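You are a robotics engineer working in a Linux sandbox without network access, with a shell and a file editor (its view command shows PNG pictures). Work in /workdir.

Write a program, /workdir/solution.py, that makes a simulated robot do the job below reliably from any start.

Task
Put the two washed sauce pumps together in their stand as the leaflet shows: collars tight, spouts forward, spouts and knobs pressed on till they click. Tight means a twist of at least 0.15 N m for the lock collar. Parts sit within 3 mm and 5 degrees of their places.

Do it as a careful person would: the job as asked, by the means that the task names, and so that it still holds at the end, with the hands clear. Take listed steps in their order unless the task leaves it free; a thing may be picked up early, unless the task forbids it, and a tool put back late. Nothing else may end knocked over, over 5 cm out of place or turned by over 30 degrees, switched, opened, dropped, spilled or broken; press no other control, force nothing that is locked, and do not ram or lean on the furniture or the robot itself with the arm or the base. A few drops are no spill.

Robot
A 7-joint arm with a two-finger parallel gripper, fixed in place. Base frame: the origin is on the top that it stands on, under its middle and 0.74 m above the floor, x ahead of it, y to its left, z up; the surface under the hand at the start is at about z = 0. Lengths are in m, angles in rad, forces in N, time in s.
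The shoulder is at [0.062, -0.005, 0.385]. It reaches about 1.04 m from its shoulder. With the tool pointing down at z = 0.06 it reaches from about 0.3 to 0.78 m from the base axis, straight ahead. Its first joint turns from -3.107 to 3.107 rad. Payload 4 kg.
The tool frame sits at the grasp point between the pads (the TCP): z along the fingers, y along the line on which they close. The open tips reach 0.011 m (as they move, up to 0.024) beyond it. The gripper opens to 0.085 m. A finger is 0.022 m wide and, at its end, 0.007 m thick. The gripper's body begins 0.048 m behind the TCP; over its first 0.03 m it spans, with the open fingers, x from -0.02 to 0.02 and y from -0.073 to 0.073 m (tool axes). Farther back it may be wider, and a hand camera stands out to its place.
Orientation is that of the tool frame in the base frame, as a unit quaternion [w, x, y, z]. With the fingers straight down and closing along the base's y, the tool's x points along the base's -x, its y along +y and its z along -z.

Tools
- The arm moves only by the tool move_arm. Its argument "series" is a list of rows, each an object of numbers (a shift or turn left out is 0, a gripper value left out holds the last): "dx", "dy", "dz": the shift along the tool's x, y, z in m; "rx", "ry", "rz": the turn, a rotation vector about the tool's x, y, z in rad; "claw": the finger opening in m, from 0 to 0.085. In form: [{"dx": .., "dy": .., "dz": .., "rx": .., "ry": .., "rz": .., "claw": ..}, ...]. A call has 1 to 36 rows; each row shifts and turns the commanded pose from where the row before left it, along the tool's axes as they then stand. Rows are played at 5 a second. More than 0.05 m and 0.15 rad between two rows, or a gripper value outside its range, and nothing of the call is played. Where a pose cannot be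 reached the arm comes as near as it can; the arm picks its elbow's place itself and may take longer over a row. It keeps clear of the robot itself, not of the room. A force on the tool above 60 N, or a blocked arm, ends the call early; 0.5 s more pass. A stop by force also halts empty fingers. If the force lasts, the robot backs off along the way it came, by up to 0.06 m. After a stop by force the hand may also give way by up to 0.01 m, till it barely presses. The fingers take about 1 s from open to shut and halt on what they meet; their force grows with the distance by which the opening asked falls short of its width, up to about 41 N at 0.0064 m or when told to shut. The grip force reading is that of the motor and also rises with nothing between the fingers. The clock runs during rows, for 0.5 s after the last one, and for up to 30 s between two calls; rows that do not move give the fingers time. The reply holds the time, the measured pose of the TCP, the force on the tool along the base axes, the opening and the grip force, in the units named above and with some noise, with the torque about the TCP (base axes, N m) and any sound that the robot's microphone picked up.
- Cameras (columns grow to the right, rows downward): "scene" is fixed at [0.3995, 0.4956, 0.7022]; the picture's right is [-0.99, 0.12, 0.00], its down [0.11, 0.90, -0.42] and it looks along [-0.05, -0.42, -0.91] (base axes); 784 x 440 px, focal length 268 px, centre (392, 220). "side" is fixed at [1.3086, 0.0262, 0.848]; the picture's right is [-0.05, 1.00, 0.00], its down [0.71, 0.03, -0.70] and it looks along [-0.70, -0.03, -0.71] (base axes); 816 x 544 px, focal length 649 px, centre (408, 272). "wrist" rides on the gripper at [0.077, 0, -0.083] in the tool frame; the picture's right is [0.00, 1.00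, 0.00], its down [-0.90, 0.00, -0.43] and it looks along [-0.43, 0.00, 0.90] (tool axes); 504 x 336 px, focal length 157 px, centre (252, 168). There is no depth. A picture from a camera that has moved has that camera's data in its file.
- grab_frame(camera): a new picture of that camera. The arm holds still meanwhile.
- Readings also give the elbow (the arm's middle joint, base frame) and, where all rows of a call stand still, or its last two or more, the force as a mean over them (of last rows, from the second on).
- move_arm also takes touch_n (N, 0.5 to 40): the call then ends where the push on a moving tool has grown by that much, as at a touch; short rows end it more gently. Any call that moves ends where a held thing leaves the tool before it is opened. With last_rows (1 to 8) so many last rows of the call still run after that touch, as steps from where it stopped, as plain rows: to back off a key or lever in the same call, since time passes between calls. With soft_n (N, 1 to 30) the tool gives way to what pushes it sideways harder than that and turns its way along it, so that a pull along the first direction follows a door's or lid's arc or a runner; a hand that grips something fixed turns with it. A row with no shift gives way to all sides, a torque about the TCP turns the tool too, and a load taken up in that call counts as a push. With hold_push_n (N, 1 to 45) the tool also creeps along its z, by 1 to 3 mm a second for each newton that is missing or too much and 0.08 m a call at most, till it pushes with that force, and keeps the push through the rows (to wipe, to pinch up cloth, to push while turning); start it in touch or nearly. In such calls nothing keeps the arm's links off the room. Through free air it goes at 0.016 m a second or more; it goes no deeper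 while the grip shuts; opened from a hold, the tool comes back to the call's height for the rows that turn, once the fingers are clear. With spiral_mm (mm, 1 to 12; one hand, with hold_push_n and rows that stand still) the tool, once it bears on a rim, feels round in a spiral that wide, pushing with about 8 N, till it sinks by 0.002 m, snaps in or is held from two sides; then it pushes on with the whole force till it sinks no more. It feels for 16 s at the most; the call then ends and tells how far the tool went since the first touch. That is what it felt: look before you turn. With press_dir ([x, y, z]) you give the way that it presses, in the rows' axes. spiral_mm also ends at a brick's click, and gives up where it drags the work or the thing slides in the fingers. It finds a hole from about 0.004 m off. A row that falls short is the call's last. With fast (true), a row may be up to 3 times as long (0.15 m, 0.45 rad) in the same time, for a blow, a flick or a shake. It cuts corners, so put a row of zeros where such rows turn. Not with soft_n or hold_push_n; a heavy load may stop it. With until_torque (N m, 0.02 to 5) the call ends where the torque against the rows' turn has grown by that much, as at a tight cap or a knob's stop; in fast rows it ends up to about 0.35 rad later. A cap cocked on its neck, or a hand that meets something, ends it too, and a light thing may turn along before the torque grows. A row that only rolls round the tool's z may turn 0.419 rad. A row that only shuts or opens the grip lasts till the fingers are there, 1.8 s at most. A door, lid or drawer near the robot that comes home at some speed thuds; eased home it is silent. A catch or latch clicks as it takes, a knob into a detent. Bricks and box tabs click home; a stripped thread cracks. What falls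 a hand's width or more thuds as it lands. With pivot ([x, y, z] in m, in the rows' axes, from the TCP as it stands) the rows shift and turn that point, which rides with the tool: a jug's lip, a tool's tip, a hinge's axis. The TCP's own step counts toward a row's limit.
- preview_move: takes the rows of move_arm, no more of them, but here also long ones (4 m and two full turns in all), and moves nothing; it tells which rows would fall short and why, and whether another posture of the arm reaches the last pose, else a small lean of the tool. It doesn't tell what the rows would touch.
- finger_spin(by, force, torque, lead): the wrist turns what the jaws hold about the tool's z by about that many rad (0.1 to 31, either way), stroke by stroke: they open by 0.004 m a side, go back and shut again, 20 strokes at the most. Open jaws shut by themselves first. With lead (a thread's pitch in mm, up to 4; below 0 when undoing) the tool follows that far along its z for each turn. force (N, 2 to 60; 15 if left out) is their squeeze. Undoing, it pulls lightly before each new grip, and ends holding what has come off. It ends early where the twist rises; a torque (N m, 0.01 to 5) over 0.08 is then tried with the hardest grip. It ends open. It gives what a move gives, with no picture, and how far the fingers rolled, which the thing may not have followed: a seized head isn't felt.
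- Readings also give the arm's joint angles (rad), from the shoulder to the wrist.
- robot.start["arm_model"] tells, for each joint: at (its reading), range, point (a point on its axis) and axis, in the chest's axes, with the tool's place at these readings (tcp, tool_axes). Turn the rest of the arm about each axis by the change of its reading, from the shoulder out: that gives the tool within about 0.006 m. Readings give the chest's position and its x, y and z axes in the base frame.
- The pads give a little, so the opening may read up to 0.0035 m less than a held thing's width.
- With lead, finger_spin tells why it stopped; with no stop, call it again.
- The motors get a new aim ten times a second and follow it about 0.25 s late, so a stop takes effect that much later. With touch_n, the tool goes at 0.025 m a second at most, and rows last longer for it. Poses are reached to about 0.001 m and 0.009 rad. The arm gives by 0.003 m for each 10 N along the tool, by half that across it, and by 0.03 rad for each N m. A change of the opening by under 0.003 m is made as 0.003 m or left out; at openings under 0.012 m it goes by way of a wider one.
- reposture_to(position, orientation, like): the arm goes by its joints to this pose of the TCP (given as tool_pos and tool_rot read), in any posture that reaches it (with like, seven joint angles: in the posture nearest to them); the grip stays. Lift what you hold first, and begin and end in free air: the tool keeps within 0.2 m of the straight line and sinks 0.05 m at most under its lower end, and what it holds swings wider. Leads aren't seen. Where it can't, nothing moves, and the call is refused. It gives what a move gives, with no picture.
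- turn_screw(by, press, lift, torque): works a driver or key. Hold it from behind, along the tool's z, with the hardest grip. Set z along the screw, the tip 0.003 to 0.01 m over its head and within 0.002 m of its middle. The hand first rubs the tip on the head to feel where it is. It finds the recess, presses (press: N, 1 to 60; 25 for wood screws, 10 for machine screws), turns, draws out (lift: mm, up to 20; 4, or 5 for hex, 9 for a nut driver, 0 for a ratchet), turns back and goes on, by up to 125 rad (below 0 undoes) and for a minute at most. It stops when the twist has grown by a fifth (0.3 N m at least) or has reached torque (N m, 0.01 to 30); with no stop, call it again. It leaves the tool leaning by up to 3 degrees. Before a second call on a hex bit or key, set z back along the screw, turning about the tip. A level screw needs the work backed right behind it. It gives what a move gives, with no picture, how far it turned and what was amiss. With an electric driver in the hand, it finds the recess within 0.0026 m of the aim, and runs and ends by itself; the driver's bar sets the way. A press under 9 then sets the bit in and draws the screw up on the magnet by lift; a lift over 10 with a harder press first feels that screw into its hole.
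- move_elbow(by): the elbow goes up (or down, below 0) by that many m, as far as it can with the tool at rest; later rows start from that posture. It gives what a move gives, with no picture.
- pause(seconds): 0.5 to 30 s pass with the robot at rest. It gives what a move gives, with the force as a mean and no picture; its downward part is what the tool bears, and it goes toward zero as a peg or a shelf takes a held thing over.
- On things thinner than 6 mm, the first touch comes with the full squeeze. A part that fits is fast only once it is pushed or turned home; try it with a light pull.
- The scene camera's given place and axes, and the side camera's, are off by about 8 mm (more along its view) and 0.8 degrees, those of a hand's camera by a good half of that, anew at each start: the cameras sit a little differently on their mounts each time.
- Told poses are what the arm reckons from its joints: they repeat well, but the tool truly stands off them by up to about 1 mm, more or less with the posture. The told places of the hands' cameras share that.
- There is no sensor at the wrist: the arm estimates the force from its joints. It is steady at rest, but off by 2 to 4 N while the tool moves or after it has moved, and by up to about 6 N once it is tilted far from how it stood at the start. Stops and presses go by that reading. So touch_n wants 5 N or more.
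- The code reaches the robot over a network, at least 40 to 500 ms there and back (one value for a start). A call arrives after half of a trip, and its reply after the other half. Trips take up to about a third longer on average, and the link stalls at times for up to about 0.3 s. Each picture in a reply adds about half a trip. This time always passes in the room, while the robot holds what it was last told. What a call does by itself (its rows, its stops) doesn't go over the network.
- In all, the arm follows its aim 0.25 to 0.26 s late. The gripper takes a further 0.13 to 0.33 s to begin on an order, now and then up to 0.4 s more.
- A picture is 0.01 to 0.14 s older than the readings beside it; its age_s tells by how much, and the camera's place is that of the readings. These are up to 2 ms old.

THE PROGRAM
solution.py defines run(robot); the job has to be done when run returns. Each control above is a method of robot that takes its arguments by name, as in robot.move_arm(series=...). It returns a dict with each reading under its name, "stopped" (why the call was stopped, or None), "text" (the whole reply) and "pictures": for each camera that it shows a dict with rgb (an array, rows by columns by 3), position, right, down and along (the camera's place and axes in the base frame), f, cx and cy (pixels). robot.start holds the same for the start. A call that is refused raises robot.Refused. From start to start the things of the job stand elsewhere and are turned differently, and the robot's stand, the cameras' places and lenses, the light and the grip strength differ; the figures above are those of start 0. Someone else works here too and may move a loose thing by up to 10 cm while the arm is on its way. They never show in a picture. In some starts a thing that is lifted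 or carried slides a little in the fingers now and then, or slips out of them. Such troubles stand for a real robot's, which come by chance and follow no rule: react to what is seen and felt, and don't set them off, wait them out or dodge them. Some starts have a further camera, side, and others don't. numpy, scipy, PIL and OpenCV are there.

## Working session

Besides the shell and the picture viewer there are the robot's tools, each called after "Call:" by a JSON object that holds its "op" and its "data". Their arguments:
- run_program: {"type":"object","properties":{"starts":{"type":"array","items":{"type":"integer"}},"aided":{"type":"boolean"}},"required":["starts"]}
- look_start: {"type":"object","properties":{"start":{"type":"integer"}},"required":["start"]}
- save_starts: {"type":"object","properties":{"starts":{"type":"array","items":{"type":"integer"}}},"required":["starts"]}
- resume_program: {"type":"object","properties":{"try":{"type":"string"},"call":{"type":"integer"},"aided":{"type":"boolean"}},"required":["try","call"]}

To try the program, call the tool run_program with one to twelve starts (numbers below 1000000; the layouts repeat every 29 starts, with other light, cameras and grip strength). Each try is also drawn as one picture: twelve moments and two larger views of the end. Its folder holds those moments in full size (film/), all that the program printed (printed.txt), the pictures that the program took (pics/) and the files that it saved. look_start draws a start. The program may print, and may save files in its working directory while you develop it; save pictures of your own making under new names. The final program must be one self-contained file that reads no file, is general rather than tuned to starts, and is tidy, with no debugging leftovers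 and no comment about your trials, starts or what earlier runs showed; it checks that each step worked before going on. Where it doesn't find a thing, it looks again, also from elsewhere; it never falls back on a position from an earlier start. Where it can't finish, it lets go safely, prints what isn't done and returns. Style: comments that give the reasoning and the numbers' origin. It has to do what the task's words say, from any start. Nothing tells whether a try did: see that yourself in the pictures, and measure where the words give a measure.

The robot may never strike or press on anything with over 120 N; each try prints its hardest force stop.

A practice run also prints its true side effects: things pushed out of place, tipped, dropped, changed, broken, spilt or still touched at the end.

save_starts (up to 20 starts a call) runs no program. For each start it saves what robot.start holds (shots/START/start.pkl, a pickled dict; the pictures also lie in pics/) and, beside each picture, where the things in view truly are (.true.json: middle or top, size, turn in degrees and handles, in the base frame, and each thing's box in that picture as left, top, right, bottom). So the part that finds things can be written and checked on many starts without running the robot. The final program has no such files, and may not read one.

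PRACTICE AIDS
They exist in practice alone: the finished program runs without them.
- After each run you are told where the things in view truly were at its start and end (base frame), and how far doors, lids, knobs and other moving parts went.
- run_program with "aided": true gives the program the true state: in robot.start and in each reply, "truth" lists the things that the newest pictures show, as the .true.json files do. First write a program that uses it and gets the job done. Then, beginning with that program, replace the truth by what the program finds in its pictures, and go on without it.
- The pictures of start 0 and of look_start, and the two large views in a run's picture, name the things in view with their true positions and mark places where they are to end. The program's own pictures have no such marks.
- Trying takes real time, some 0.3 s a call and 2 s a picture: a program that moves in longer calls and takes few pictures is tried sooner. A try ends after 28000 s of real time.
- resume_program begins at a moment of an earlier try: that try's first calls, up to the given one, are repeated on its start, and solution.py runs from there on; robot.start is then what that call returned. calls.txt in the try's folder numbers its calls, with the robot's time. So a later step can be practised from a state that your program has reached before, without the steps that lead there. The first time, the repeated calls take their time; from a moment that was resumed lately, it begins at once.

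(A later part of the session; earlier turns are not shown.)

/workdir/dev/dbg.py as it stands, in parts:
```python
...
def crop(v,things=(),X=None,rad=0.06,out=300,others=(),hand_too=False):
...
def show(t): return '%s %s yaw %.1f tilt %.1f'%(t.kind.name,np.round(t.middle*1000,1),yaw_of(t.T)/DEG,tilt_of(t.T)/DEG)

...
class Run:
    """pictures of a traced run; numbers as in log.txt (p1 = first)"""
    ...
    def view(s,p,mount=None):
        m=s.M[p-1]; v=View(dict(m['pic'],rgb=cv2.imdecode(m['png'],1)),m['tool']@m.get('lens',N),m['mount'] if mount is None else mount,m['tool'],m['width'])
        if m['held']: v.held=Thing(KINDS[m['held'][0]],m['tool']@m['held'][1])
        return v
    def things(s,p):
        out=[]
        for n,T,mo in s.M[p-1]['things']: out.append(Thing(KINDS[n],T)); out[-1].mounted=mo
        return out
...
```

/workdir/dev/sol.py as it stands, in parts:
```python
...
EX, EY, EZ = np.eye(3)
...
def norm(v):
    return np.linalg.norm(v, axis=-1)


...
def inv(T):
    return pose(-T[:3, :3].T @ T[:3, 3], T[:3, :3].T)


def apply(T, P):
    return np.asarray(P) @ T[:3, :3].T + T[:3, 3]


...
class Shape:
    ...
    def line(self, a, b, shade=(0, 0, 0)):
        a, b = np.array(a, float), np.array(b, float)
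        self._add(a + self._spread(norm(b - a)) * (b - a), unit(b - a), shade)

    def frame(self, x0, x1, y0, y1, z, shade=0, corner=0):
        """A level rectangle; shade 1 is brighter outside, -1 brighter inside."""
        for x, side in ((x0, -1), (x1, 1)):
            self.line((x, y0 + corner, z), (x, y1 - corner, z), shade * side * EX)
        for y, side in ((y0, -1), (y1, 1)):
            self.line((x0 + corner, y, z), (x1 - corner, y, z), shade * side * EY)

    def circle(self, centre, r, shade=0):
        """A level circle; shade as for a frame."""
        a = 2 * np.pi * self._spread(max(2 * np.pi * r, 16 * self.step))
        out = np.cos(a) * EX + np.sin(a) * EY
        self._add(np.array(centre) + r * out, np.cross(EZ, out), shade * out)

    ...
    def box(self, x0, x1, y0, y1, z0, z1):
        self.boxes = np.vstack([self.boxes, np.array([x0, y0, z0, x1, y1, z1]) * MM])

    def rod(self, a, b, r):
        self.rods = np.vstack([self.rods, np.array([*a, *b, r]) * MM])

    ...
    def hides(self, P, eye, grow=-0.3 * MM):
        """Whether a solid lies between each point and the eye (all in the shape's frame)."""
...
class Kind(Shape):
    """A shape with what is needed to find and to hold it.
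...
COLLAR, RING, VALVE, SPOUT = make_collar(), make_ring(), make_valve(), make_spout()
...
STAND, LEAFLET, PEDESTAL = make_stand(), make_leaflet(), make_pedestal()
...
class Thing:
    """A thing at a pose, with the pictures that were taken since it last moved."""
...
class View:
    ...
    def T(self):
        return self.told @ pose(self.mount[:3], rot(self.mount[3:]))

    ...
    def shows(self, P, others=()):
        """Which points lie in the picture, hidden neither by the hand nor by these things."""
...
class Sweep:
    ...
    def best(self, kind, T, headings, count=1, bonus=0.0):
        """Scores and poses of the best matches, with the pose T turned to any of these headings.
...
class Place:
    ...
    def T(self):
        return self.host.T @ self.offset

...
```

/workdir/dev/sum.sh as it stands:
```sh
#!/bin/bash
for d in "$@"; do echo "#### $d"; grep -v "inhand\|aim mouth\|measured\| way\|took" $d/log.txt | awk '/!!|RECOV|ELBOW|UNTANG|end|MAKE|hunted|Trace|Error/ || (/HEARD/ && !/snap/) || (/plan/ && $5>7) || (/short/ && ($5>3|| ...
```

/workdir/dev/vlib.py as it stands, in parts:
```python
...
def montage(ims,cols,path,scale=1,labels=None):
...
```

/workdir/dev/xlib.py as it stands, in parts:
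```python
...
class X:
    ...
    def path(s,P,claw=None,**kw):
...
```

Call:
{"op": "run_program", "data": {"starts": [189,170,171,172,173,179,182], "aided": true}}

```text
start 189: the program ran to its end; ended at 1416 s after 899 calls; force stops 0; side effects: none; picture: runs/035_start189/film.png
truly, at the start (base frame, m): sauce jar middle [0.892, -0.163, 0.062], turned 41.0 degrees; pump cover middle [0.814, -0.386, 0.029], turned 134.0 degrees; valve ball middle [0.417, -0.018, 0.009], turned -82.0 degrees; pump plunger middle [0.363, 0.048, 0.077], turned -45.0 degrees; portion ring middle [0.665, 0.032, 0.008], turned -163.0 degrees; outlet valve middle [0.338, 0.017, 0.019], turned -28.0 degrees; sauce jar middle [0.75, -0.043, 0.062], turned 149.0 degrees; pump cover middle [0.653, -0.206, 0.063], turned 134.0 degrees; valve ball middle [0.15, 0.228, 0.009], turned -173.0 degrees; pump plunger middle [0.321, 0.089, 0.077], turned -45.0 degrees; portion ring middle [0.595, 0.187, 0.008], turned -10.0 degrees; outlet valve middle [0.654, 0.1, 0.011], turned 3.0 degrees; lock collar middle [0.419, 0.217, 0.017], turned -45.0 degrees; ketchup knob middle [0.368, 0.269, 0.021], turned -45.0 degrees; sauce spout middle [0.284, 0.133, 0.04], turned 135.0 degrees; lock collar middle [0.38, 0.144, 0.017], turned 31.0 degrees
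truly, at the end (base frame, m): sauce jar middle [0.515, 0.031, 0.062], turned 135.0 degrees; pump cover middle [0.514, 0.031, 0.081], turned 135.0 degrees; valve ball middle [0.572, -0.049, 0.041], turned 71.0 degrees; pump plunger middle [0.571, -0.049, 0.123], turned -77.0 degrees; portion ring middle [0.571, -0.049, 0.149], turned -13.0 degrees; outlet valve middle [0.538, 0.054, 0.131], turned -37.0 degrees; sauce jar middle [0.583, -0.037, 0.062], turned 135.0 degrees; pump cover middle [0.584, -0.037, 0.081], turned 135.0 degrees; valve ball middle [0.502, 0.019, 0.041], turned 13.0 degrees; pump plunger middle [0.501, 0.018, 0.123], turned 129.0 degrees; portion ring middle [0.501, 0.018, 0.149], turned -34.0 degrees; outlet valve middle [0.607, -0.014, 0.131], turned -37.0 degrees; lock collar middle [0.501, 0.018, 0.132], turned -137.0 degrees; ketchup knob middle [0.571, -0.049, 0.195], turned -111.0 degrees; sauce spout middle [0.624, 0.004, 0.152], turned 136.0 degrees; lock collar middle [0.571, -0.049, 0.132], turned -79.0 degrees
Both pumps are assembled.

start 170: the program ran to its end; ended at 1318 s after 945 calls; force stops 0; side effects: none; picture: runs/035_start170/film.png
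truly, at the start (base frame, m): sauce jar middle [0.845, -0.118, 0.062], turned 147.0 degrees; pump cover middle [0.77, -0.269, 0.059], turned -133.0 degrees; valve ball middle [0.659, 0.106, 0.009], turned -144.0 degrees; pump plunger middle [0.363, 0.118, 0.077], turned -45.0 degrees; portion ring middle [0.339, 0.424, 0.008], turned 146.0 degrees; outlet valve middle [0.574, 0.275, 0.011], turned -9.0 degrees; sauce jar middle [0.621, 0.192, 0.054], turned 140.0 degrees; pump cover middle [0.64, -0.116, 0.063], turned 135.0 degrees; valve ball middle [0.705, 0.081, 0.009], turned 70.0 degrees; pump plunger middle [0.321, 0.16, 0.077], turned -45.0 degrees; portion ring middle [0.397, 0.031, 0.008], turned -132.0 degrees; outlet valve middle [0.435, 0.404, 0.019], turned -155.0 degrees; lock collar middle [0.419, 0.288, 0.017], turned -45.0 degrees; ketchup knob middle [0.368, 0.34, 0.021], turned -45.0 degrees; sauce spout middle [0.284, 0.204, 0.04], turned 135.0 degrees; lock collar middle [0.364, 0.241, 0.017], turned -45.0 degrees
truly, at the end (base frame, m): sauce jar middle [0.515, 0.102, 0.062], turned 135.0 degrees; pump cover middle [0.514, 0.102, 0.081], turned 135.0 degrees; valve ball middle [0.57, 0.022, 0.041], turned -36.0 degrees; pump plunger middle [0.569, 0.021, 0.123], turned 105.0 degrees; portion ring middle [0.502, 0.089, 0.149], turned 30.0 degrees; outlet valve middle [0.607, 0.056, 0.131], turned -84.0 degrees; sauce jar middle [0.583, 0.034, 0.062], turned 135.0 degrees; pump cover middle [0.583, 0.034, 0.081], turned 133.0 degrees; valve ball middle [0.501, 0.088, 0.041], turned 43.0 degrees; pump plunger middle [0.502, 0.089, 0.123], turned -60.0 degrees; portion ring middle [0.569, 0.022, 0.149], turned 42.0 degrees; outlet valve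 middle [0.537, 0.125, 0.131], turned 104.0 degrees; lock collar middle [0.501, 0.089, 0.132], turned -101.0 degrees; ketchup knob middle [0.569, 0.021, 0.195], turned -101.0 degrees; sauce spout middle [0.624, 0.073, 0.152], turned 133.0 degrees; lock collar middle [0.569, 0.021, 0.132], turned -93.0 degrees
Trying again, as the part slipped out of the fingers.
Trying again, as the part slipped out of the fingers.
Both pumps are assembled.

start 171: the program ran to its end; ended at 1999 s after 1174 calls; force stops 0; side effects: none; picture: runs/035_start171/film.png
truly, at the start (base frame, m): sauce jar middle [0.803, -0.122, 0.062], turned 115.0 degrees; pump cover middle [0.809, -0.312, 0.055], turned 97.0 degrees; valve ball middle [0.342, 0.351, 0.009], turned 171.0 degrees; pump plunger middle [0.363, 0.048, 0.077], turned -45.0 degrees; portion ring middle [0.445, -0.097, 0.008], turned -146.0 degrees; outlet valve middle [0.584, 0.235, 0.011], turned 47.0 degrees; sauce jar middle [0.62, 0.136, 0.054], turned -151.0 degrees; pump cover middle [0.578, -0.18, 0.063], turned 124.0 degrees; valve ball middle [0.366, -0.006, 0.009], turned 97.0 degrees; pump plunger middle [0.321, 0.089, 0.077], turned -45.0 degrees; portion ring middle [0.419, 0.373, 0.008], turned 47.0 degrees; outlet valve middle [0.475, 0.095, 0.007], turned 48.0 degrees; lock collar middle [0.419, 0.217, 0.017], turned -45.0 degrees; ketchup knob middle [0.368, 0.269, 0.021], turned -45.0 degrees; sauce spout middle [0.206, 0.108, 0.013], turned -86.0 degrees; lock collar middle [0.364, 0.171, 0.017], turned -45.0 degrees
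truly, at the end (base frame, m): sauce jar middle [0.515, 0.031, 0.062], turned 135.0 degrees; pump cover middle [0.515, 0.032, 0.081], turned 136.0 degrees; valve ball middle [0.504, 0.019, 0.041], turned 137.0 degrees; pump plunger middle [0.568, -0.051, 0.123], turned -68.0 degrees; portion ring middle [0.568, -0.051, 0.149], turned 0.0 degrees; outlet valve middle [0.605, -0.016, 0.131], turned -94.0 degrees; sauce jar middle [0.582, -0.038, 0.062], turned 135.0 degrees; pump cover middle [0.581, -0.038, 0.081], turned 135.0 degrees; pump plunger middle [0.502, 0.018, 0.123], turned 147.0 degrees; portion ring middle [0.503, 0.019, 0.149], turned -85.0 degrees; outlet valve middle [0.539, 0.055, 0.131], turned 95.0 degrees; lock collar middle [0.503, 0.019, 0.132], turned 107.0 degrees; ketchup knob middle [0.568, -0.051, 0.195], turned -109.0 degrees; sauce spout middle [0.622, 0.002, 0.152], turned 135.0 degrees; lock collar middle [0.569, -0.051, 0.132], turned -165.0 degrees; mustard knob middle [0.502, 0.018, 0.195], turned -159.0 degrees
Trying again, as the part slipped out of the fingers.
Trying again, as the part slipped out of the fingers.
Both pumps are assembled.

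start 172: the program ran to its end; ended at 1345 s after 911 calls; force stops 0; side effects: none; picture: runs/035_start172/film.png
truly, at the start (base frame, m): sauce jar middle [0.878, -0.182, 0.062], turned 160.0 degrees; pump cover middle [0.738, -0.288, 0.063], turned 138.0 degrees; valve ball middle [0.62, 0.087, 0.009], turned -173.0 degrees; pump plunger middle [0.363, 0.048, 0.077], turned -45.0 degrees; portion ring middle [0.702, 0.025, 0.008], turned 141.0 degrees; outlet valve middle [0.158, 0.068, 0.011], turned 121.0 degrees; sauce jar middle [0.762, -0.079, 0.062], turned 35.0 degrees; pump cover middle [0.657, -0.214, 0.063], turned 138.0 degrees; valve ball middle [0.349, 0.379, 0.009], turned -57.0 degrees; pump plunger middle [0.321, 0.089, 0.077], turned -45.0 degrees; portion ring middle [0.566, 0.237, 0.008], turned -70.0 degrees; outlet valve middle [0.362, 0.435, 0.011], turned 113.0 degrees; lock collar middle [0.419, 0.217, 0.017], turned -45.0 degrees; ketchup knob middle [0.368, 0.269, 0.021], turned -45.0 degrees; sauce spout middle [0.284, 0.133, 0.04], turned 135.0 degrees; lock collar middle [0.364, 0.171, 0.017], turned -45.0 degrees
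truly, at the end (base frame, m): sauce jar middle [0.514, 0.032, 0.062], turned 135.0 degrees; pump cover middle [0.513, 0.032, 0.081], turned 135.0 degrees; valve ball middle [0.57, -0.05, 0.041], turned 128.0 degrees; pump plunger middle [0.569, -0.05, 0.123], turned -72.0 degrees; portion ring middle [0.569, -0.05, 0.149], turned 107.0 degrees; outlet valve middle [0.606, -0.015, 0.131], turned -69.0 degrees; sauce jar middle [0.582, -0.037, 0.062], turned 135.0 degrees; pump cover middle [0.582, -0.038, 0.081], turned 135.0 degrees; valve ball middle [0.502, 0.02, 0.041], turned -123.0 degrees; pump plunger middle [0.5, 0.019, 0.123], turned 130.0 degrees; portion ring middle [0.5, 0.019, 0.149], turned 178.0 degrees; outlet valve middle [0.536, 0.055, 0.131], turned -29.0 degrees; lock collar middle [0.5, 0.019, 0.132], turned 107.0 degrees; ketchup knob middle [0.569, -0.05, 0.195], turned -107.0 degrees; sauce spout middle [0.623, 0.002, 0.152], turned 135.0 degrees; lock collar middle [0.569, -0.05, 0.132], turned 126.0 degrees
Both pumps are assembled.

start 173: the program ran to its end; ended at 1169 s after 795 calls; force stops 0; side effects: none; picture: runs/035_start173/film.png
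truly, at the start (base frame, m): sauce jar middle [0.861, -0.17, 0.062], turned 145.0 degrees; pump cover middle [0.802, -0.386, 0.029], turned 126.0 degrees; valve ball middle [0.435, 0.094, 0.017], turned 55.0 degrees; pump plunger middle [0.327, 0.012, 0.077], turned -45.0 degrees; portion ring middle [0.557, 0.09, 0.008], turned -124.0 degrees; outlet valve middle [0.6, 0.161, 0.011], turned -40.0 degrees; sauce jar middle [0.642, 0.04, 0.054], turned -138.0 degrees; pump cover middle [0.568, -0.257, 0.063], turned -139.0 degrees; valve ball middle [0.439, 0.277, 0.009], turned -124.0 degrees; pump plunger middle [0.286, 0.054, 0.077], turned -45.0 degrees; portion ring middle [0.134, 0.039, 0.008], turned 34.0 degrees; outlet valve middle [0.37, -0.031, 0.011], turned 14.0 degrees; lock collar middle [0.384, 0.182, 0.017], turned -45.0 degrees; ketchup knob middle [0.322, 0.219, 0.021], turned 8.0 degrees; sauce spout middle [0.502, 0.151, 0.018], turned -19.0 degrees; lock collar middle [0.329, 0.135, 0.017], turned -45.0 degrees
truly, at the end (base frame, m): sauce jar middle [0.478, -0.004, 0.062], turned 135.0 degrees; pump cover middle [0.477, -0.004, 0.081], turned 135.0 degrees; valve ball middle [0.534, -0.085, 0.041], turned -24.0 degrees; pump plunger middle [0.534, -0.084, 0.123], turned -91.0 degrees; portion ring middle [0.534, -0.085, 0.149], turned -164.0 degrees; outlet valve middle [0.6, 0.161, 0.011], turned -40.0 degrees; sauce jar middle [0.547, -0.072, 0.062], turned 134.0 degrees; pump cover middle [0.547, -0.072, 0.081], turned 134.0 degrees; valve ball middle [0.464, -0.016, 0.041], turned 70.0 degrees; pump plunger middle [0.464, -0.017, 0.123], turned -50.0 degrees; portion ring middle [0.134, 0.039, 0.008], turned 34.0 degrees; outlet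 valve middle [0.37, -0.031, 0.011], turned 14.0 degrees; lock collar middle [0.465, -0.017, 0.132], turned 110.0 degrees; ketchup knob middle [0.322, 0.219, 0.021], turned 8.0 degrees; sauce spout middle [0.729, -0.116, 0.021], turned 75.0 degrees; lock collar middle [0.534, -0.084, 0.132], turned 106.0 degrees
Trying again, as the ring is no longer where it was.
Trying again, as the arm's joints would run into their stops.
Trying again, as the ring was moved.
Trying again, as the ring is no longer where it was.
Trying again, as no ring was found.
Stopped, as no ring was found. Not done: ring in place (yellow knob pump), red knob in place (red knob pump), knob pressed on (red knob pump), yellow knob in place (yellow knob pump), knob pressed on (yellow knob pump), valve in place (red knob pump), valve in place (yellow knob pump), spout forward and pressed on (red knob pump), spout forward and pressed on (yellow knob pump), centred at the end (red knob pump), centred at the end (yellow knob pump).

start 179: the program ran to its end; ended at 1838 s after 1030 calls; force stops 0; side effects: none; picture: runs/035_start179/film.png
truly, at the start (base frame, m): sauce jar middle [0.859, -0.194, 0.062], turned 135.0 degrees; pump cover middle [0.803, -0.085, 0.063], turned -61.0 degrees; valve ball middle [0.339, 0.022, 0.017], turned -41.0 degrees; pump plunger middle [0.398, 0.012, 0.077], turned -45.0 degrees; portion ring middle [0.592, 0.232, 0.008], turned 151.0 degrees; outlet valve middle [0.163, 0.08, 0.011], turned 121.0 degrees; sauce jar middle [0.725, 0.021, 0.054], turned 18.0 degrees; pump cover middle [0.917, -0.323, 0.055], turned -40.0 degrees; valve ball middle [0.537, 0.089, 0.009], turned -7.0 degrees; pump plunger middle [0.356, 0.054, 0.077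], turned -45.0 degrees; portion ring middle [0.478, 0.331, 0.008], turned 178.0 degrees; outlet valve middle [0.621, 0.059, 0.011], turned -70.0 degrees; lock collar middle [0.455, 0.182, 0.017], turned -45.0 degrees; ketchup knob middle [0.403, 0.234, 0.021], turned -45.0 degrees; sauce spout middle [0.649, 0.112, 0.013], turned -140.0 degrees; lock collar middle [0.374, 0.166, 0.017], turned 41.0 degrees
truly, at the end (base frame, m): sauce jar middle [0.55, -0.004, 0.062], turned 135.0 degrees; pump cover middle [0.619, -0.072, 0.081], turned 136.0 degrees; pump plunger middle [0.537, -0.017, 0.123], turned 102.0 degrees; portion ring middle [0.607, -0.086, 0.149], turned -28.0 degrees; outlet valve middle [0.573, 0.019, 0.131], turned -66.0 degrees; sauce jar middle [0.619, -0.073, 0.062], turned 135.0 degrees; pump cover middle [0.55, -0.004, 0.081], turned 135.0 degrees; valve ball middle [0.607, -0.086, 0.041], turned -178.0 degrees; pump plunger middle [0.606, -0.085, 0.123], turned 119.0 degrees; portion ring middle [0.537, -0.017, 0.149], turned 29.0 degrees; outlet valve middle [0.642, -0.049, 0.131], turned -48.0 degrees; lock collar middle [0.606, -0.085, 0.132], turned -163.0 degrees; ketchup knob middle [0.606, -0.085, 0.195], turned -169.0 degrees; sauce spout middle [0.658, -0.031, 0.152], turned 136.0 degrees; lock collar middle [0.537, -0.017, 0.132], turned -111.0 degrees; mustard knob middle [0.537, -0.017, 0.195], turned -90.0 degrees
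Both pumps are assembled.

start 182: the program ran to its end; ended at 1679 s after 1109 calls; force stops 0; side effects: none; picture: runs/035_start182/film.png
truly, at the start (base frame, m): sauce jar middle [0.402, -0.386, 0.062], turned -33.0 degrees; pump cover middle [0.083, -0.208, 0.025], turned 8.0 degrees; valve ball middle [0.634, -0.113, 0.009], turned 54.0 degrees; pump plunger middle [0.542, 0.132, 0.077], turned -135.0 degrees; portion ring middle [0.567, -0.169, 0.008], turned -148.0 degrees; outlet valve middle [0.645, 0.297, 0.019], turned -153.0 degrees; sauce jar middle [0.493, -0.237, 0.059], turned 137.0 degrees; pump cover middle [0.393, -0.187, 0.063], turned 55.0 degrees; valve ball middle [0.909, 0.113, 0.009], turned 173.0 degrees; pump plunger middle [0.584, 0.174, 0.077], turned -135.0 degrees; portion ring middle [0.453, 0.094, 0.008], turned 31.0 degrees; outlet valve middle [0.871, 0.13, 0.011], turned 162.0 degrees; lock collar middle [0.663, 0.04, 0.017], turned -64.0 degrees; ketchup knob middle [0.764, 0.127, 0.021], turned -135.0 degrees; sauce spout middle [0.723, 0.277, 0.013], turned 124.0 degrees; lock collar middle [0.665, 0.131, 0.017], turned -135.0 degrees
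truly, at the end (base frame, m): sauce jar middle [0.527, -0.019, 0.062], turned 45.0 degrees; pump cover middle [0.527, -0.019, 0.081], turned 46.0 degrees; valve ball middle [0.446, -0.074, 0.041], turned -120.0 degrees; pump plunger middle [0.445, -0.074, 0.123], turned 156.0 degrees; portion ring middle [0.445, -0.074, 0.149], turned -73.0 degrees; outlet valve middle [0.482, -0.11, 0.131], turned 96.0 degrees; sauce jar middle [0.459, -0.087, 0.062], turned -135.0 degrees; pump cover middle [0.458, -0.087, 0.081], turned 45.0 degrees; valve ball middle [0.514, -0.007, 0.041], turned 64.0 degrees; pump plunger middle [0.513, -0.005, 0.123], turned 173.0 degrees; portion ring middle [0.514, -0.006, 0.149], turned 3.0 degrees; outlet valve middle [0.551, -0.041, 0.131], turned 60.0 degrees; lock collar middle [0.445, -0.074, 0.132], turned -58.0 degrees; ketchup knob middle [0.445, -0.074, 0.195], turned 170.0 degrees; sauce spout middle [0.498, -0.127, 0.152], turned 45.0 degrees; lock collar middle [0.514, -0.006, 0.132], turned 173.0 degrees
Trying again, as the fingers missed the part.
Both pumps are assembled.
```

```bash
cd /workdir && dev/sum.sh runs/035_* | cut -c1-150; grep -v "way\|measured" runs/035_start173/log.txt | tail -32 | cut -c1-160
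```

```text
#### runs/035_start170
  61   94 p15 survey [] [-4.2 -4.2 3.4]
 264  340 p49 HEARD thud
 289  367 p54 !! take the part slipped out of the fingers
 289  367 p54 RECOVER the part slipped out of the fingers
 306  392 p58  hunted ['plunger [322.0 158.4 74.8] y128 t0.4 err[1.0 -1.6 -2.2]', 'plunger [361.6 118.7 75.6] y-76 t1.2 err[-0.4 0.7 -1.4]']
 360  461 p67 !! take the part slipped out of the fingers
 360  461 p67 RECOVER the part slipped out of the fingers
 377  481 p71  hunted ['plunger [321.3 159.7 75.9] y-71 t5.0 err[0.3 -0.3 -1.1]']
 858 1202 p137  plan 15.1 w30 lean 50/60 open 52/42 -> cover rest t0
 923 1285 p147 == centred at the end red  real 2043
 943 1316 p149 == centred at the end yel  real 2086
 945 1318 p149 end real 2088
#### runs/035_start171
  61  111 p15 survey [] [0.8 -3.5 -0.5]
 198  306 p31  short 7.2 off [2.5 1.8]
 276  429 p44 HEARD thud
 379  586 p62  short 3.8 off [0.1 -1.1]
 696 1201 p108  plan 18.6 w14 lean 15/15 open 36/26 -> stand rest t90
 728 1254 p113  plan 17.4 w14 lean 0/0 open 36/26 -> stand rest t90
 757 1306 p117  plan 17.4 w14 lean 0/0 open 36/26 -> stand rest t90
 793 1366 p121  plan 11.6 w14 lean 60/30 open 36/26 -> parts mat rest t0
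 796 1372 p122 ELBOW [-177.5 -38.0 342.0] [-0.4  1.7 -0.9  2.  -0.8  0.1  2.8]
 836 1431 p126 RECOVER the part slipped out of the fingers
 853 1453 p130  hunted ['valve [584.5 232.7 11.0] y85 t0.0 err[0.5 -2.3 0.0]', 'valve [417.8 209.1 19.0] y49 t0.0 err[-0.2 -0.9 0.0]']
 950 1612 p144  plan 24.2 w30 lean 18/18 open 52/42 -> parts mat rest t108
 977 1658 p148  plan 13.5 w30 lean 48/60 open 52/42 -> cover rest t0
1053 1785 p160  plan 14.6 w30 lean 48/60 open 52/42 -> cover rest t1
1063 1801 p161 RECOVER the part slipped out of the fingers
1080 1826 p165  hunted ['spout [314.0 232.8 21.1] y46 t107.7']
1090 1863 p167  plan 14.6 w30 lean 36/75 open 52/42 -> cover rest t1
1153 1961 p177 == centred at the end red  real 2650
1172 1995 p179 == centred at the end yel  real 2700
1174 1998 p179 end real 2703
#### runs/035_start172
  61   95 p15 survey [] [-0.3 0.9 -8.4]
 229  321 p43 HEARD thud
 261  363 p49 HEARD thud
 658  995 p107  plan 7.6 w14 lean 30/30 open 36/26 -> parts mat rest t0
 811 1208 p129  plan 15.1 w30 lean 36/76 open 52/42 -> cover rest t1
 874 1292 p139 == centred at the end red  real 1963
 891 1319 p141 == centred at the end yel  real 2003
 911 1345 p143 end real 2043
#### runs/035_start173
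  61   95 p15 survey [] [-2.2 -3.0 -3.2]
 105  159 p22 !! inspect the ring is no longer where it was
 105  159 p22 RECOVER the ring is no longer where it was
 223  316 p42  plan 21.4 w32 lean 33/24 open 54/44 -> stand rest t81
 232  326 p43 RECOVER the arm's joints would run into their stops
 237  334 p43 UNTANGLE [ 2.5 -1.2  2.7  1.1  1.   0.5 -0.6]
 249  360 p45  plan 21.4 w32 lean 33/24 open 54/44 -> stand rest t81
 359  505 p63 HEARD thud
 580  922 p99  hunted ['ring [556.2 89.1 8.0] y129 t0.0 err[-0.8 -0.9 0.0]', 'ring [436.0 -30.7 131.5] y41 t90.0']
 592  942 p102 !! take the ring was moved
 592  942 p102 RECOVER the ring was moved
 633  995 p110 !! inspect the ring is no longer where it was
 633  995 p110 RECOVER the ring is no longer where it was
 713 1078 p130 !! hunt no ring was found
 713 1078 p130 RECOVER no ring was found
 793 1162 p150 !! hunt no ring was found
 793 1162 p150 RECOVER no ring was found
 795 1169 p150 end real 1709
#### runs/035_start179
  61  115 p15 survey [] [-1.1 -5.3 2.6]
 222  370 p35  plan 11.3 w33 lean 46/45 open 47/45 -> jar
 275  461 p43 HEARD thud
 290  484 p47  no plan
 290  484 p47 MAKE ROOM
 362  605 p59  seen plunger [469.3 -95.3 68.7] y-121 t0.3 err[-0.7 0.7 -0.3] b0.43
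 786 1420 p119  plan 7.1 w14 lean 30/30 open 36/26 -> parts mat rest t0
 858 1538 p129  plan 21.4 w30 lean 3/3 open 52/42 -> parts mat rest t108
 887 1593 p133  plan 13.6 w30 lean 48/60 open 52/42 -> cover rest t0
 961 1723 p146  plan 14.6 w30 lean 33/75 open 52/42 -> cover rest t0
1028 1831 p156 == centred at the end red  real 2549
1028 1831 p156 == centred at the end yel  real 2549
1030 1837 p156 end real 2553
#### runs/035_start182
 101  150 p25 survey [] [-0.8 1.8 -0.6]
 213  317 p45  plan 11.6 w33 lean 35/60 open 55/45 -> jar mat rest t0
 330  475 p63 HEARD thud
 532  791 p90 !! take the fingers missed the part
 532  791 p90 RECOVER the fingers missed the part
 906 1360 p142  plan 21.6 w30 lean 15/15 open 52/42 -> jar mat rest t108
 935 1408 p147  plan 14.4 w30 lean 48/60 open 52/42 -> parts mat rest t0
 950 1432 p149 ELBOW [-405.4 145.1 358.0] [ 0.9  1.6  0.4  0.5  0.5  1.5 -2.1]
1008 1525 p157  plan 22.1 w30 lean 18/18 open 52/42 -> jar mat rest t108
1037 1572 p161  plan 14.1 w30 lean 48/60 open 52/42 -> parts mat rest t0
1107 1674 p170 == centred at the end red  real 2441
1107 1674 p170 == centred at the end yel  real 2441
1109 1679 p170 end real 2444
#### runs/035_start189
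  61  102 p15 survey [] [-1.3 1.3 -3.3]
 174  269 p35  plan 21.0 w32 lean 33/28 open 54/44 -> stand rest t81
 255  391 p47 HEARD thud
 288  437 p53 HEARD thud
 820 1304 p129  plan 15.3 w30 lean 33/75 open 52/42 -> cover rest t0
 897 1411 p140 == centred at the end red  real 2115
 897 1411 p140 == centred at the end yel  real 2115
 899 1416 p140 end real 2118
 504  756 p87  seen collar [383.9 181.6 17.0] y25 t0.0 err[-0.1 -0.4 0.0] b0.69
 506  758 p87  plan 0.0 w43 lean 0/1 open 65/55 -> cover
 511  766 p88  took collar [383.8 181.5 17.0] y-65 t0.0 err[-0.2 -0.5 0.0] moved [-0.2 -0.1 0.0] w42.3
 515  774 p89  inhand collar [465.2 4.4 234.3] y89 t1.4 err[0.2 0.4 -0.7] d [-0.8 -0.0 0.1] [-0.   0.4 -0. ] s0.65
 515  774 p89  aim mouth [-0.8 0.2 64.0] seat [0.4 -0.0 0.0]
 521  784 p89  short -0.5 off [-0.7 -0.3]
 529  792 p91  accept collar [465.7 -16.3 136.0] y89 t1.5 err[-0.3 -0.3 -0.0] rel [-1.6 -0.3 -0.5]  b0.75
 529  792 p91 == collar tight yel  real 1196
 545  879 p93  collar high -0.1
 545  879 p93 == centred yel  real 1361
 547  883 p93  plan 0.8 w62 lean 15/15 open 84/74 -> cover
 564  902 p95 == ring in place red  real 1392
 580  922 p99  hunted ['ring [556.2 89.1 8.0] y129 t0.0 err[-0.8 -0.9 0.0]', 'ring [436.0 -30.7 131.5] y41 t90.0']
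 588  932 p101  seen ring [436.0 -29.1 129.6] y-136 t86.6 b0.54
 590  941 p101  plan 5.1 w24 lean 12/75 open 46/36 -> cover
 592  942 p102 !! take the ring was moved
 592  942 p102 RECOVER the ring was moved
 600  956 p104  seen ring [556.5 89.6 8.0] y83 t0.0 err[-0.5 -0.4 0.0] b0.63
 602  959 p104  plan 0.3 w24 lean 0/0 open 46/36 -> cover
 608  968 p105  took ring [556.5 89.6 8.0] y98 t0.0 err[-0.5 -0.4 0.0] moved [0.0 0.0 0.0] w23.2
 612  971 p106  inhand ring [534.7 -84.3 232.9] y59 t0.4 err[-0.3 -0.3 -0.1] d [-0.1 -0.0 0.1] [ 0.  0. -0.] s0.49
 612  971 p106  aim mouth [-0.1 -0.6 50.1] seat [0.4 0.0 0.1]
 617  979 p106  short -1.1 off [0.2 -0.8]
 625  988 p108  accept ring [533.8 -84.8 147.8] y59 t0.0 err[-0.2 0.2 -1.2] rel [-1.7 0.0 -2.1]  b0.65
 625  988 p108 == ring in place yel  real 1503
 633  995 p110 !! inspect the ring is no longer where it was
 633  995 p110 RECOVER the ring is no longer where it was
 713 1078 p130 !! hunt no ring was found
 713 1078 p130 RECOVER no ring was found
 793 1162 p150 !! hunt no ring was found
 793 1162 p150 RECOVER no ring was found
 795 1169 p150 end real 1709
```

```bash
cd /workdir/dev && head -14 ../runs/035_start173/log.txt | cut -c1-150; cat > /tmp/a.py <<'E'
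from dbg import *
R=Run('035_start173')
X=np.array([0.134,0.039,0.008])
for p in (16,20,21,22,23): print(p,[show(t) for t in R.things(p) if t.kind is RING])
ps=[]
for p in range(1,len(R.M)+1):
    v=R.view(p); d=norm(v.T[:3,3]-X)
    if v.shows(X[None])[0] and apply(inv(v.T),X)[2]>0: ps.append((p,round(float(d),2),not PEDESTAL.hides(X[None]+EZ*0.009,v.T[:3,3])[0]))
print(ps)
sel=sorted([p for p,d,ok in sorted(ps,key=lambda a:a[1])[:12]])
montage([crop(R.view(p),[t for t in R.things(16) if t.kind is RING],X,0.07,300) for p in sel],4,'/tmp/a.png',labels=list(map(str,sel)))
E
./py /tmp/a.py
```

```text
  61   95 p15 survey [] [-2.2 -3.0 -3.2]
  61   95 p15 == clear_round_stand  real 242
  71  110 p17  seen spout [502.5 150.4 18.3] y124 t110.6 err[0.5 -0.6 0.3] b0.53
  73  116 p17  plan 3.5 w30 lean 6/15 open 52/42 -> jar mat
  80  126 p18  took spout [502.2 150.7 18.4] y125 t110.5 err[0.2 -0.3 0.4] moved [-0.2 0.3 0.0] w29.6
  80  126 p18  way 32 foot [45, 70, 112, 135, 135, 135, 135, 112, 43]
  83  132 p18  raised [13.8 135.2 135.2] tool [0.6 1.4 0.2]
  87  134 p19  inhand spout [729.2 -114.5 56.5] y162 t102.9 err[-0.8 -0.5 0.5] d [0.4 -0.3 -0.2] [-2.6  5.3 -0.6] s0.63
  87  134 p19  aim mouth [0.0 0.0 0.0] seat [0.0 0.0 0.0]
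  90  137 p20  inhand spout [729.9 -114.6 56.2] y162 t106.6 err[-0.1 0.4 0.2] d [0.4 -0.1 -0.1] [-1.5  1.5 -0.2] s0.63
  90  137 p20  aim mouth [0.0 0.0 0.0] seat [0.0 0.0 0.0]
  95  143 p20  short 0.8 off [-0.3 -0.2]
 105  159 p22 !! inspect the ring is no longer where it was
 105  159 p22 RECOVER the ring is no longer where it was
16 ['ring [556.2  89.1   8. ] yaw 129.2 tilt 0.0', 'ring [ 492.9 -120.2   11.8] yaw -138.6 tilt 90.0']
20 ['ring [556.2  89.1   8. ] yaw 129.2 tilt 0.0', 'ring [ 492.9 -120.2   11.8] yaw -138.6 tilt 90.0']
21 ['ring [556.2  89.1   8. ] yaw 129.2 tilt 0.0', 'ring [ 492.9 -120.2   11.8] yaw -138.6 tilt 90.0']
22 ['ring [556.2  89.1   8. ] yaw 129.2 tilt 0.0', 'ring [ 492.9 -120.2   11.8] yaw -138.6 tilt 90.0']
23 ['ring [556.2  89.1   8. ] yaw 129.2 tilt 0.0']
[(3, 0.71, False), (4, 0.63, False), (5, 0.6, False), (6, 0.49, False), (7, 0.44, False), (26, 0.54, False), (27, 0.53, False), (50, 0.52, False), (58, 0.51, False), (63, 0.42, False), (64, 0.43, False), (66, 0.36, False), (67, 0.33, False), (68, 0.37, False), (69, 0.55, False), (72, 0.34, False), (73, 0.32, False), (74, 0.35, False), (75, 0.55, False), (76, 0.53, False), (78, 0.31, False), (79, 0.3, False), (81, 0.53, False), (88, 0.35, False), (89, 0.48, False), (90, 0.46, False), (94, 0.49, False), (98, 0.62, False), (99, 0.55, False), (100, 0.42, False), (101, 0.46, False), (106, 0.53, False), (118, 0.41, False), (119, 0.32, False), (120, 0.34, False), (121, 0.56, False), (122, 0.56, False), (123, 0.62, False), (128, 0.47, False), (129, 0.38, False), (130, 0.42, False), (131, 0.49, False), (132, 0.49, False), (133, 0.56, False), (138, 0.41, False), (139, 0.31, False), (140, 0.34, False), (141, 0.57, False), (142, 0.56, False), (143, 0.62, False), (148, 0.47, False), (149, 0.38, False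), (150, 0.42, False)]
```

View /tmp/a.png

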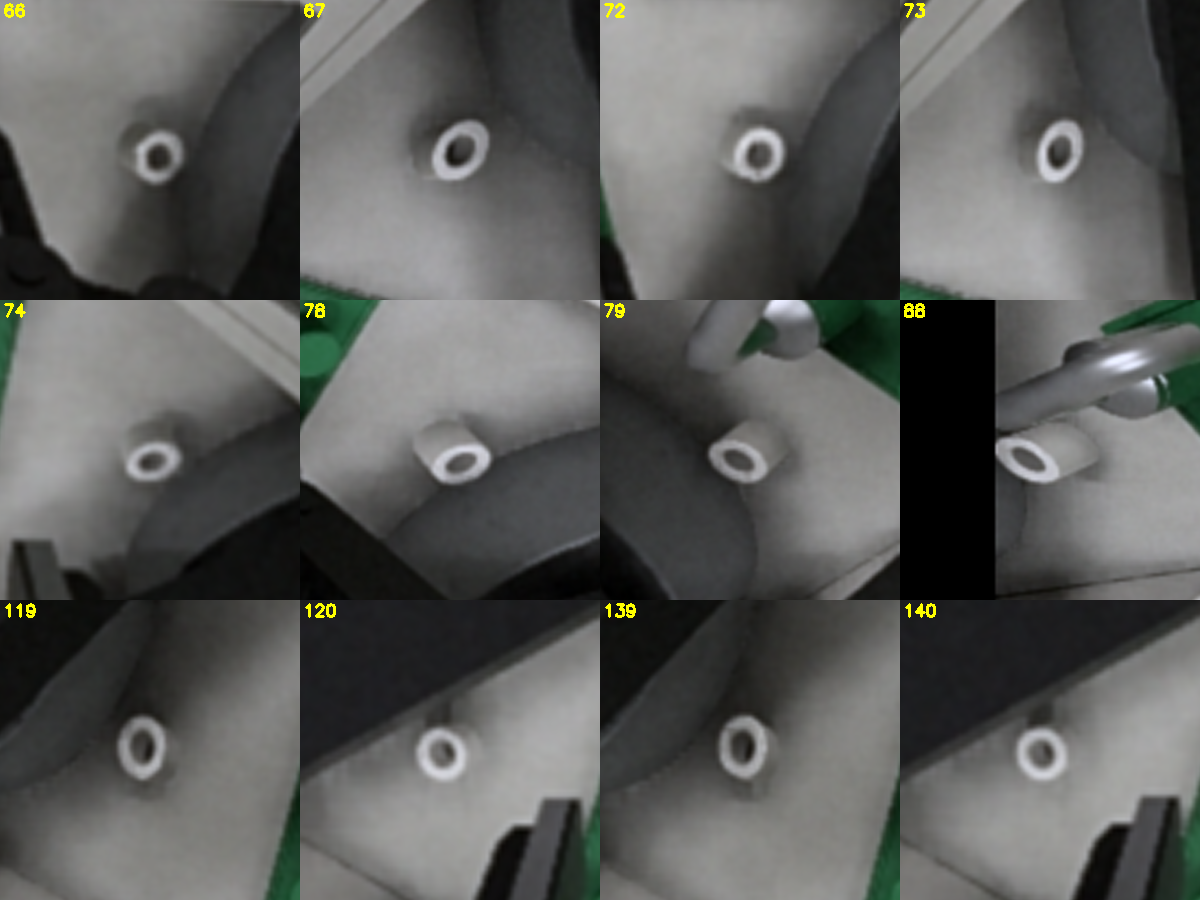

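```bash
cd /workdir/dev && cat > /tmp/a.py <<'E'
from dbg import *
R=Run('035_start173')
X=np.array([0.08,0.03,0.04])
k=Kind('p',5); k.circle((0,0,0),110); k.circle((0,0,0),142); k.frame(-110,125,-134,221,92); k.frame(-110,125,-134,221,50); k.finish=None; k.middle=np.zeros(3); k.radius=0.3
t=Thing(k,np.eye(4))
sel=[67,79,119,120,121,64]
montage([crop(R.view(p),[t],X,0.25,520) for p in sel],3,'/tmp/a.png',labels=list(map(str,sel)))
for p in sel: print(p,R.view(p).T[:3,3].round(3))
E
./py /tmp/a.py
```

```text
67 [ 0.295 -0.045  0.28 ]
79 [0.329 0.189 0.182]
119 [0.262 0.133 0.28 ]
120 [0.147 0.21  0.297]
121 [0.344 0.415 0.373]
64 [ 0.422 -0.086  0.302]
```

View /tmp/a.png

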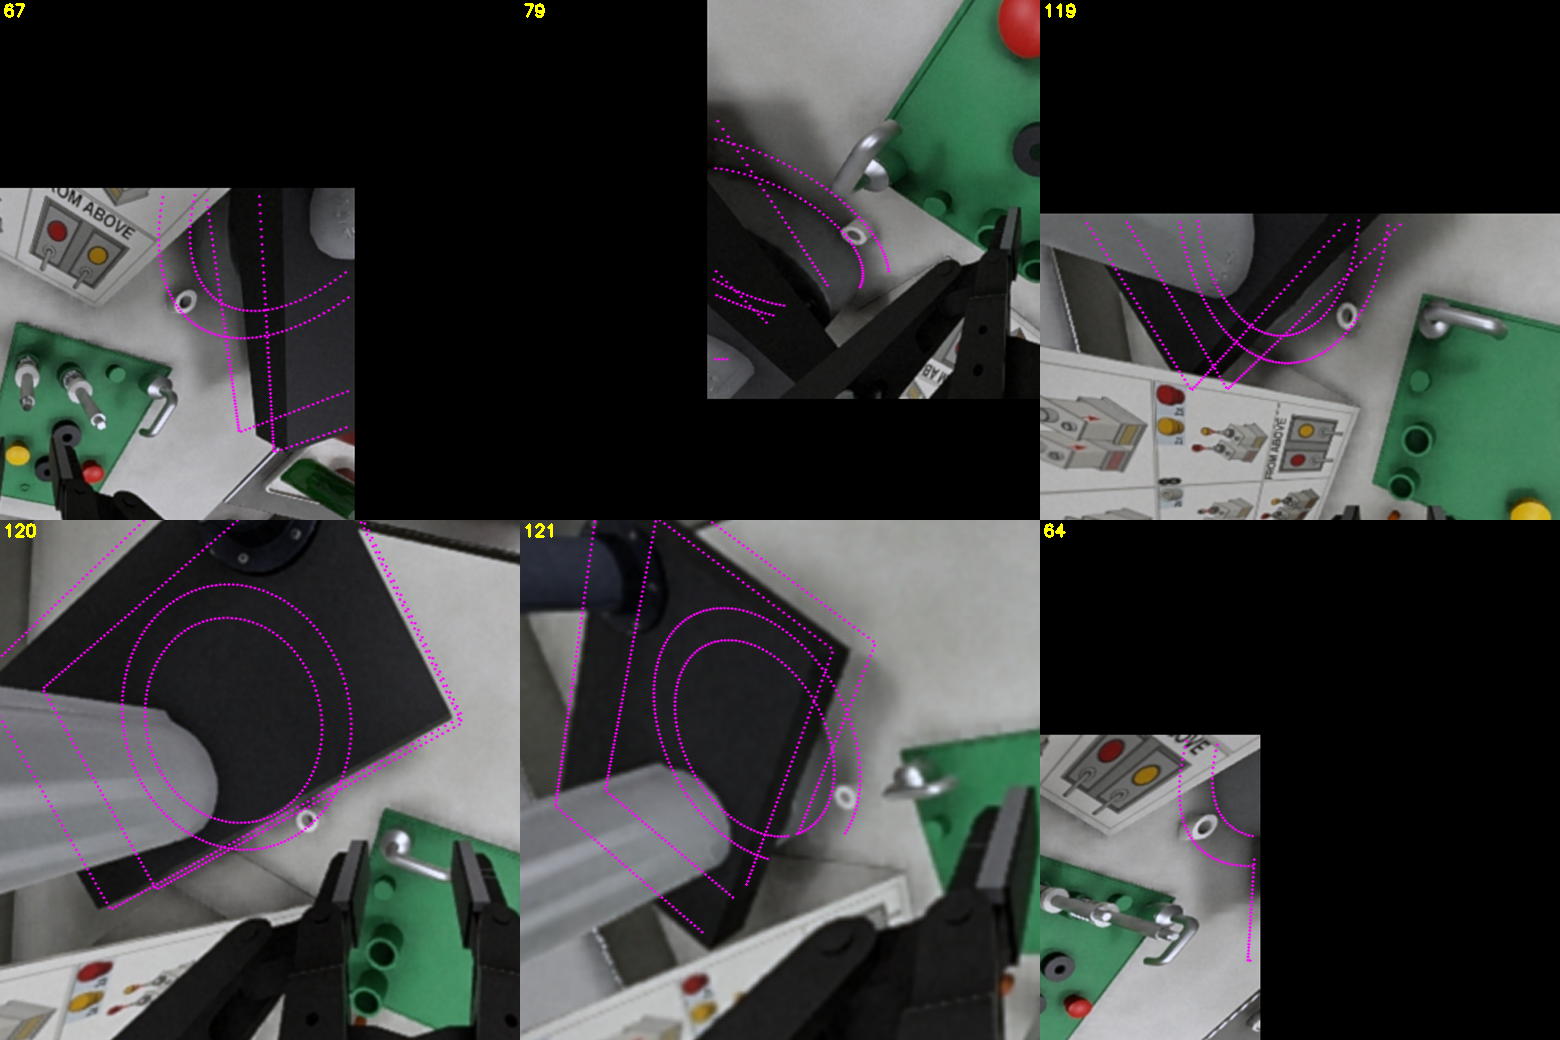

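View /workdir/runs/035_start173/film/00_0s.png

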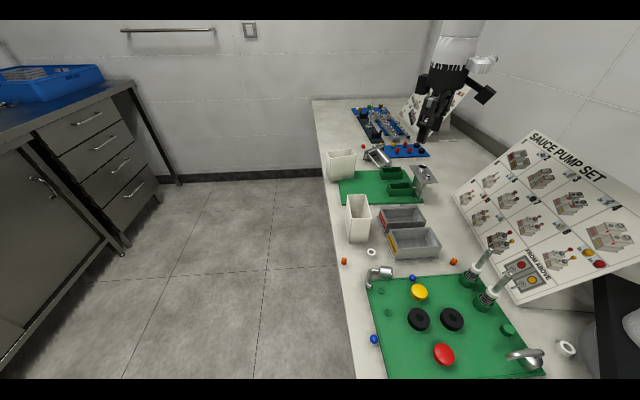

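```bash
cd /workdir/dev && cat > /tmp/a.py <<'E'
from dbg import *
import os
X=np.array([0.11,0.03,0.03])
k=Kind('p',5); k.circle((0,0,0),110); k.frame(-110,120,-134,219,92); k.line((120,-134,70),(120,219,70)); k.box(-110,120,-134,219,70,92); k.rod((0,0,0),(0,0,70),110); k.middle=np.zeros(3); k.radius=0.3
t=Thing(k,np.eye(4)); ims=[];L=[]
for d in sorted(glob.glob('/workdir/runs/03[145]_start*'))[::-1]:
    R=Run(os.path.basename(d)); best=[]
    for p in range(16,len(R.M)+1):
        m=R.M[p-1]; C=m['tool']@m['lens']; c=apply(inv(C),X); e=C[:3,3]
        if c[2]>0 and abs(c[0]/c[2])<1 and abs(c[1]/c[2]+0.2)<0.6 and e[0]>0.25 and not m['held']: best.append((norm(c),p))
    if best and min(best)[0]<0.42:
        p=min(best)[1]; ims.append(crop(R.view(p),[t],X,0.17,380)); L.append(d[-3:]+' %d'%p)
    if len(ims)==12: break
montage(ims,4,'/tmp/a.png',labels=L)
E
./py /tmp/a.py
```

```text
(no output)
```

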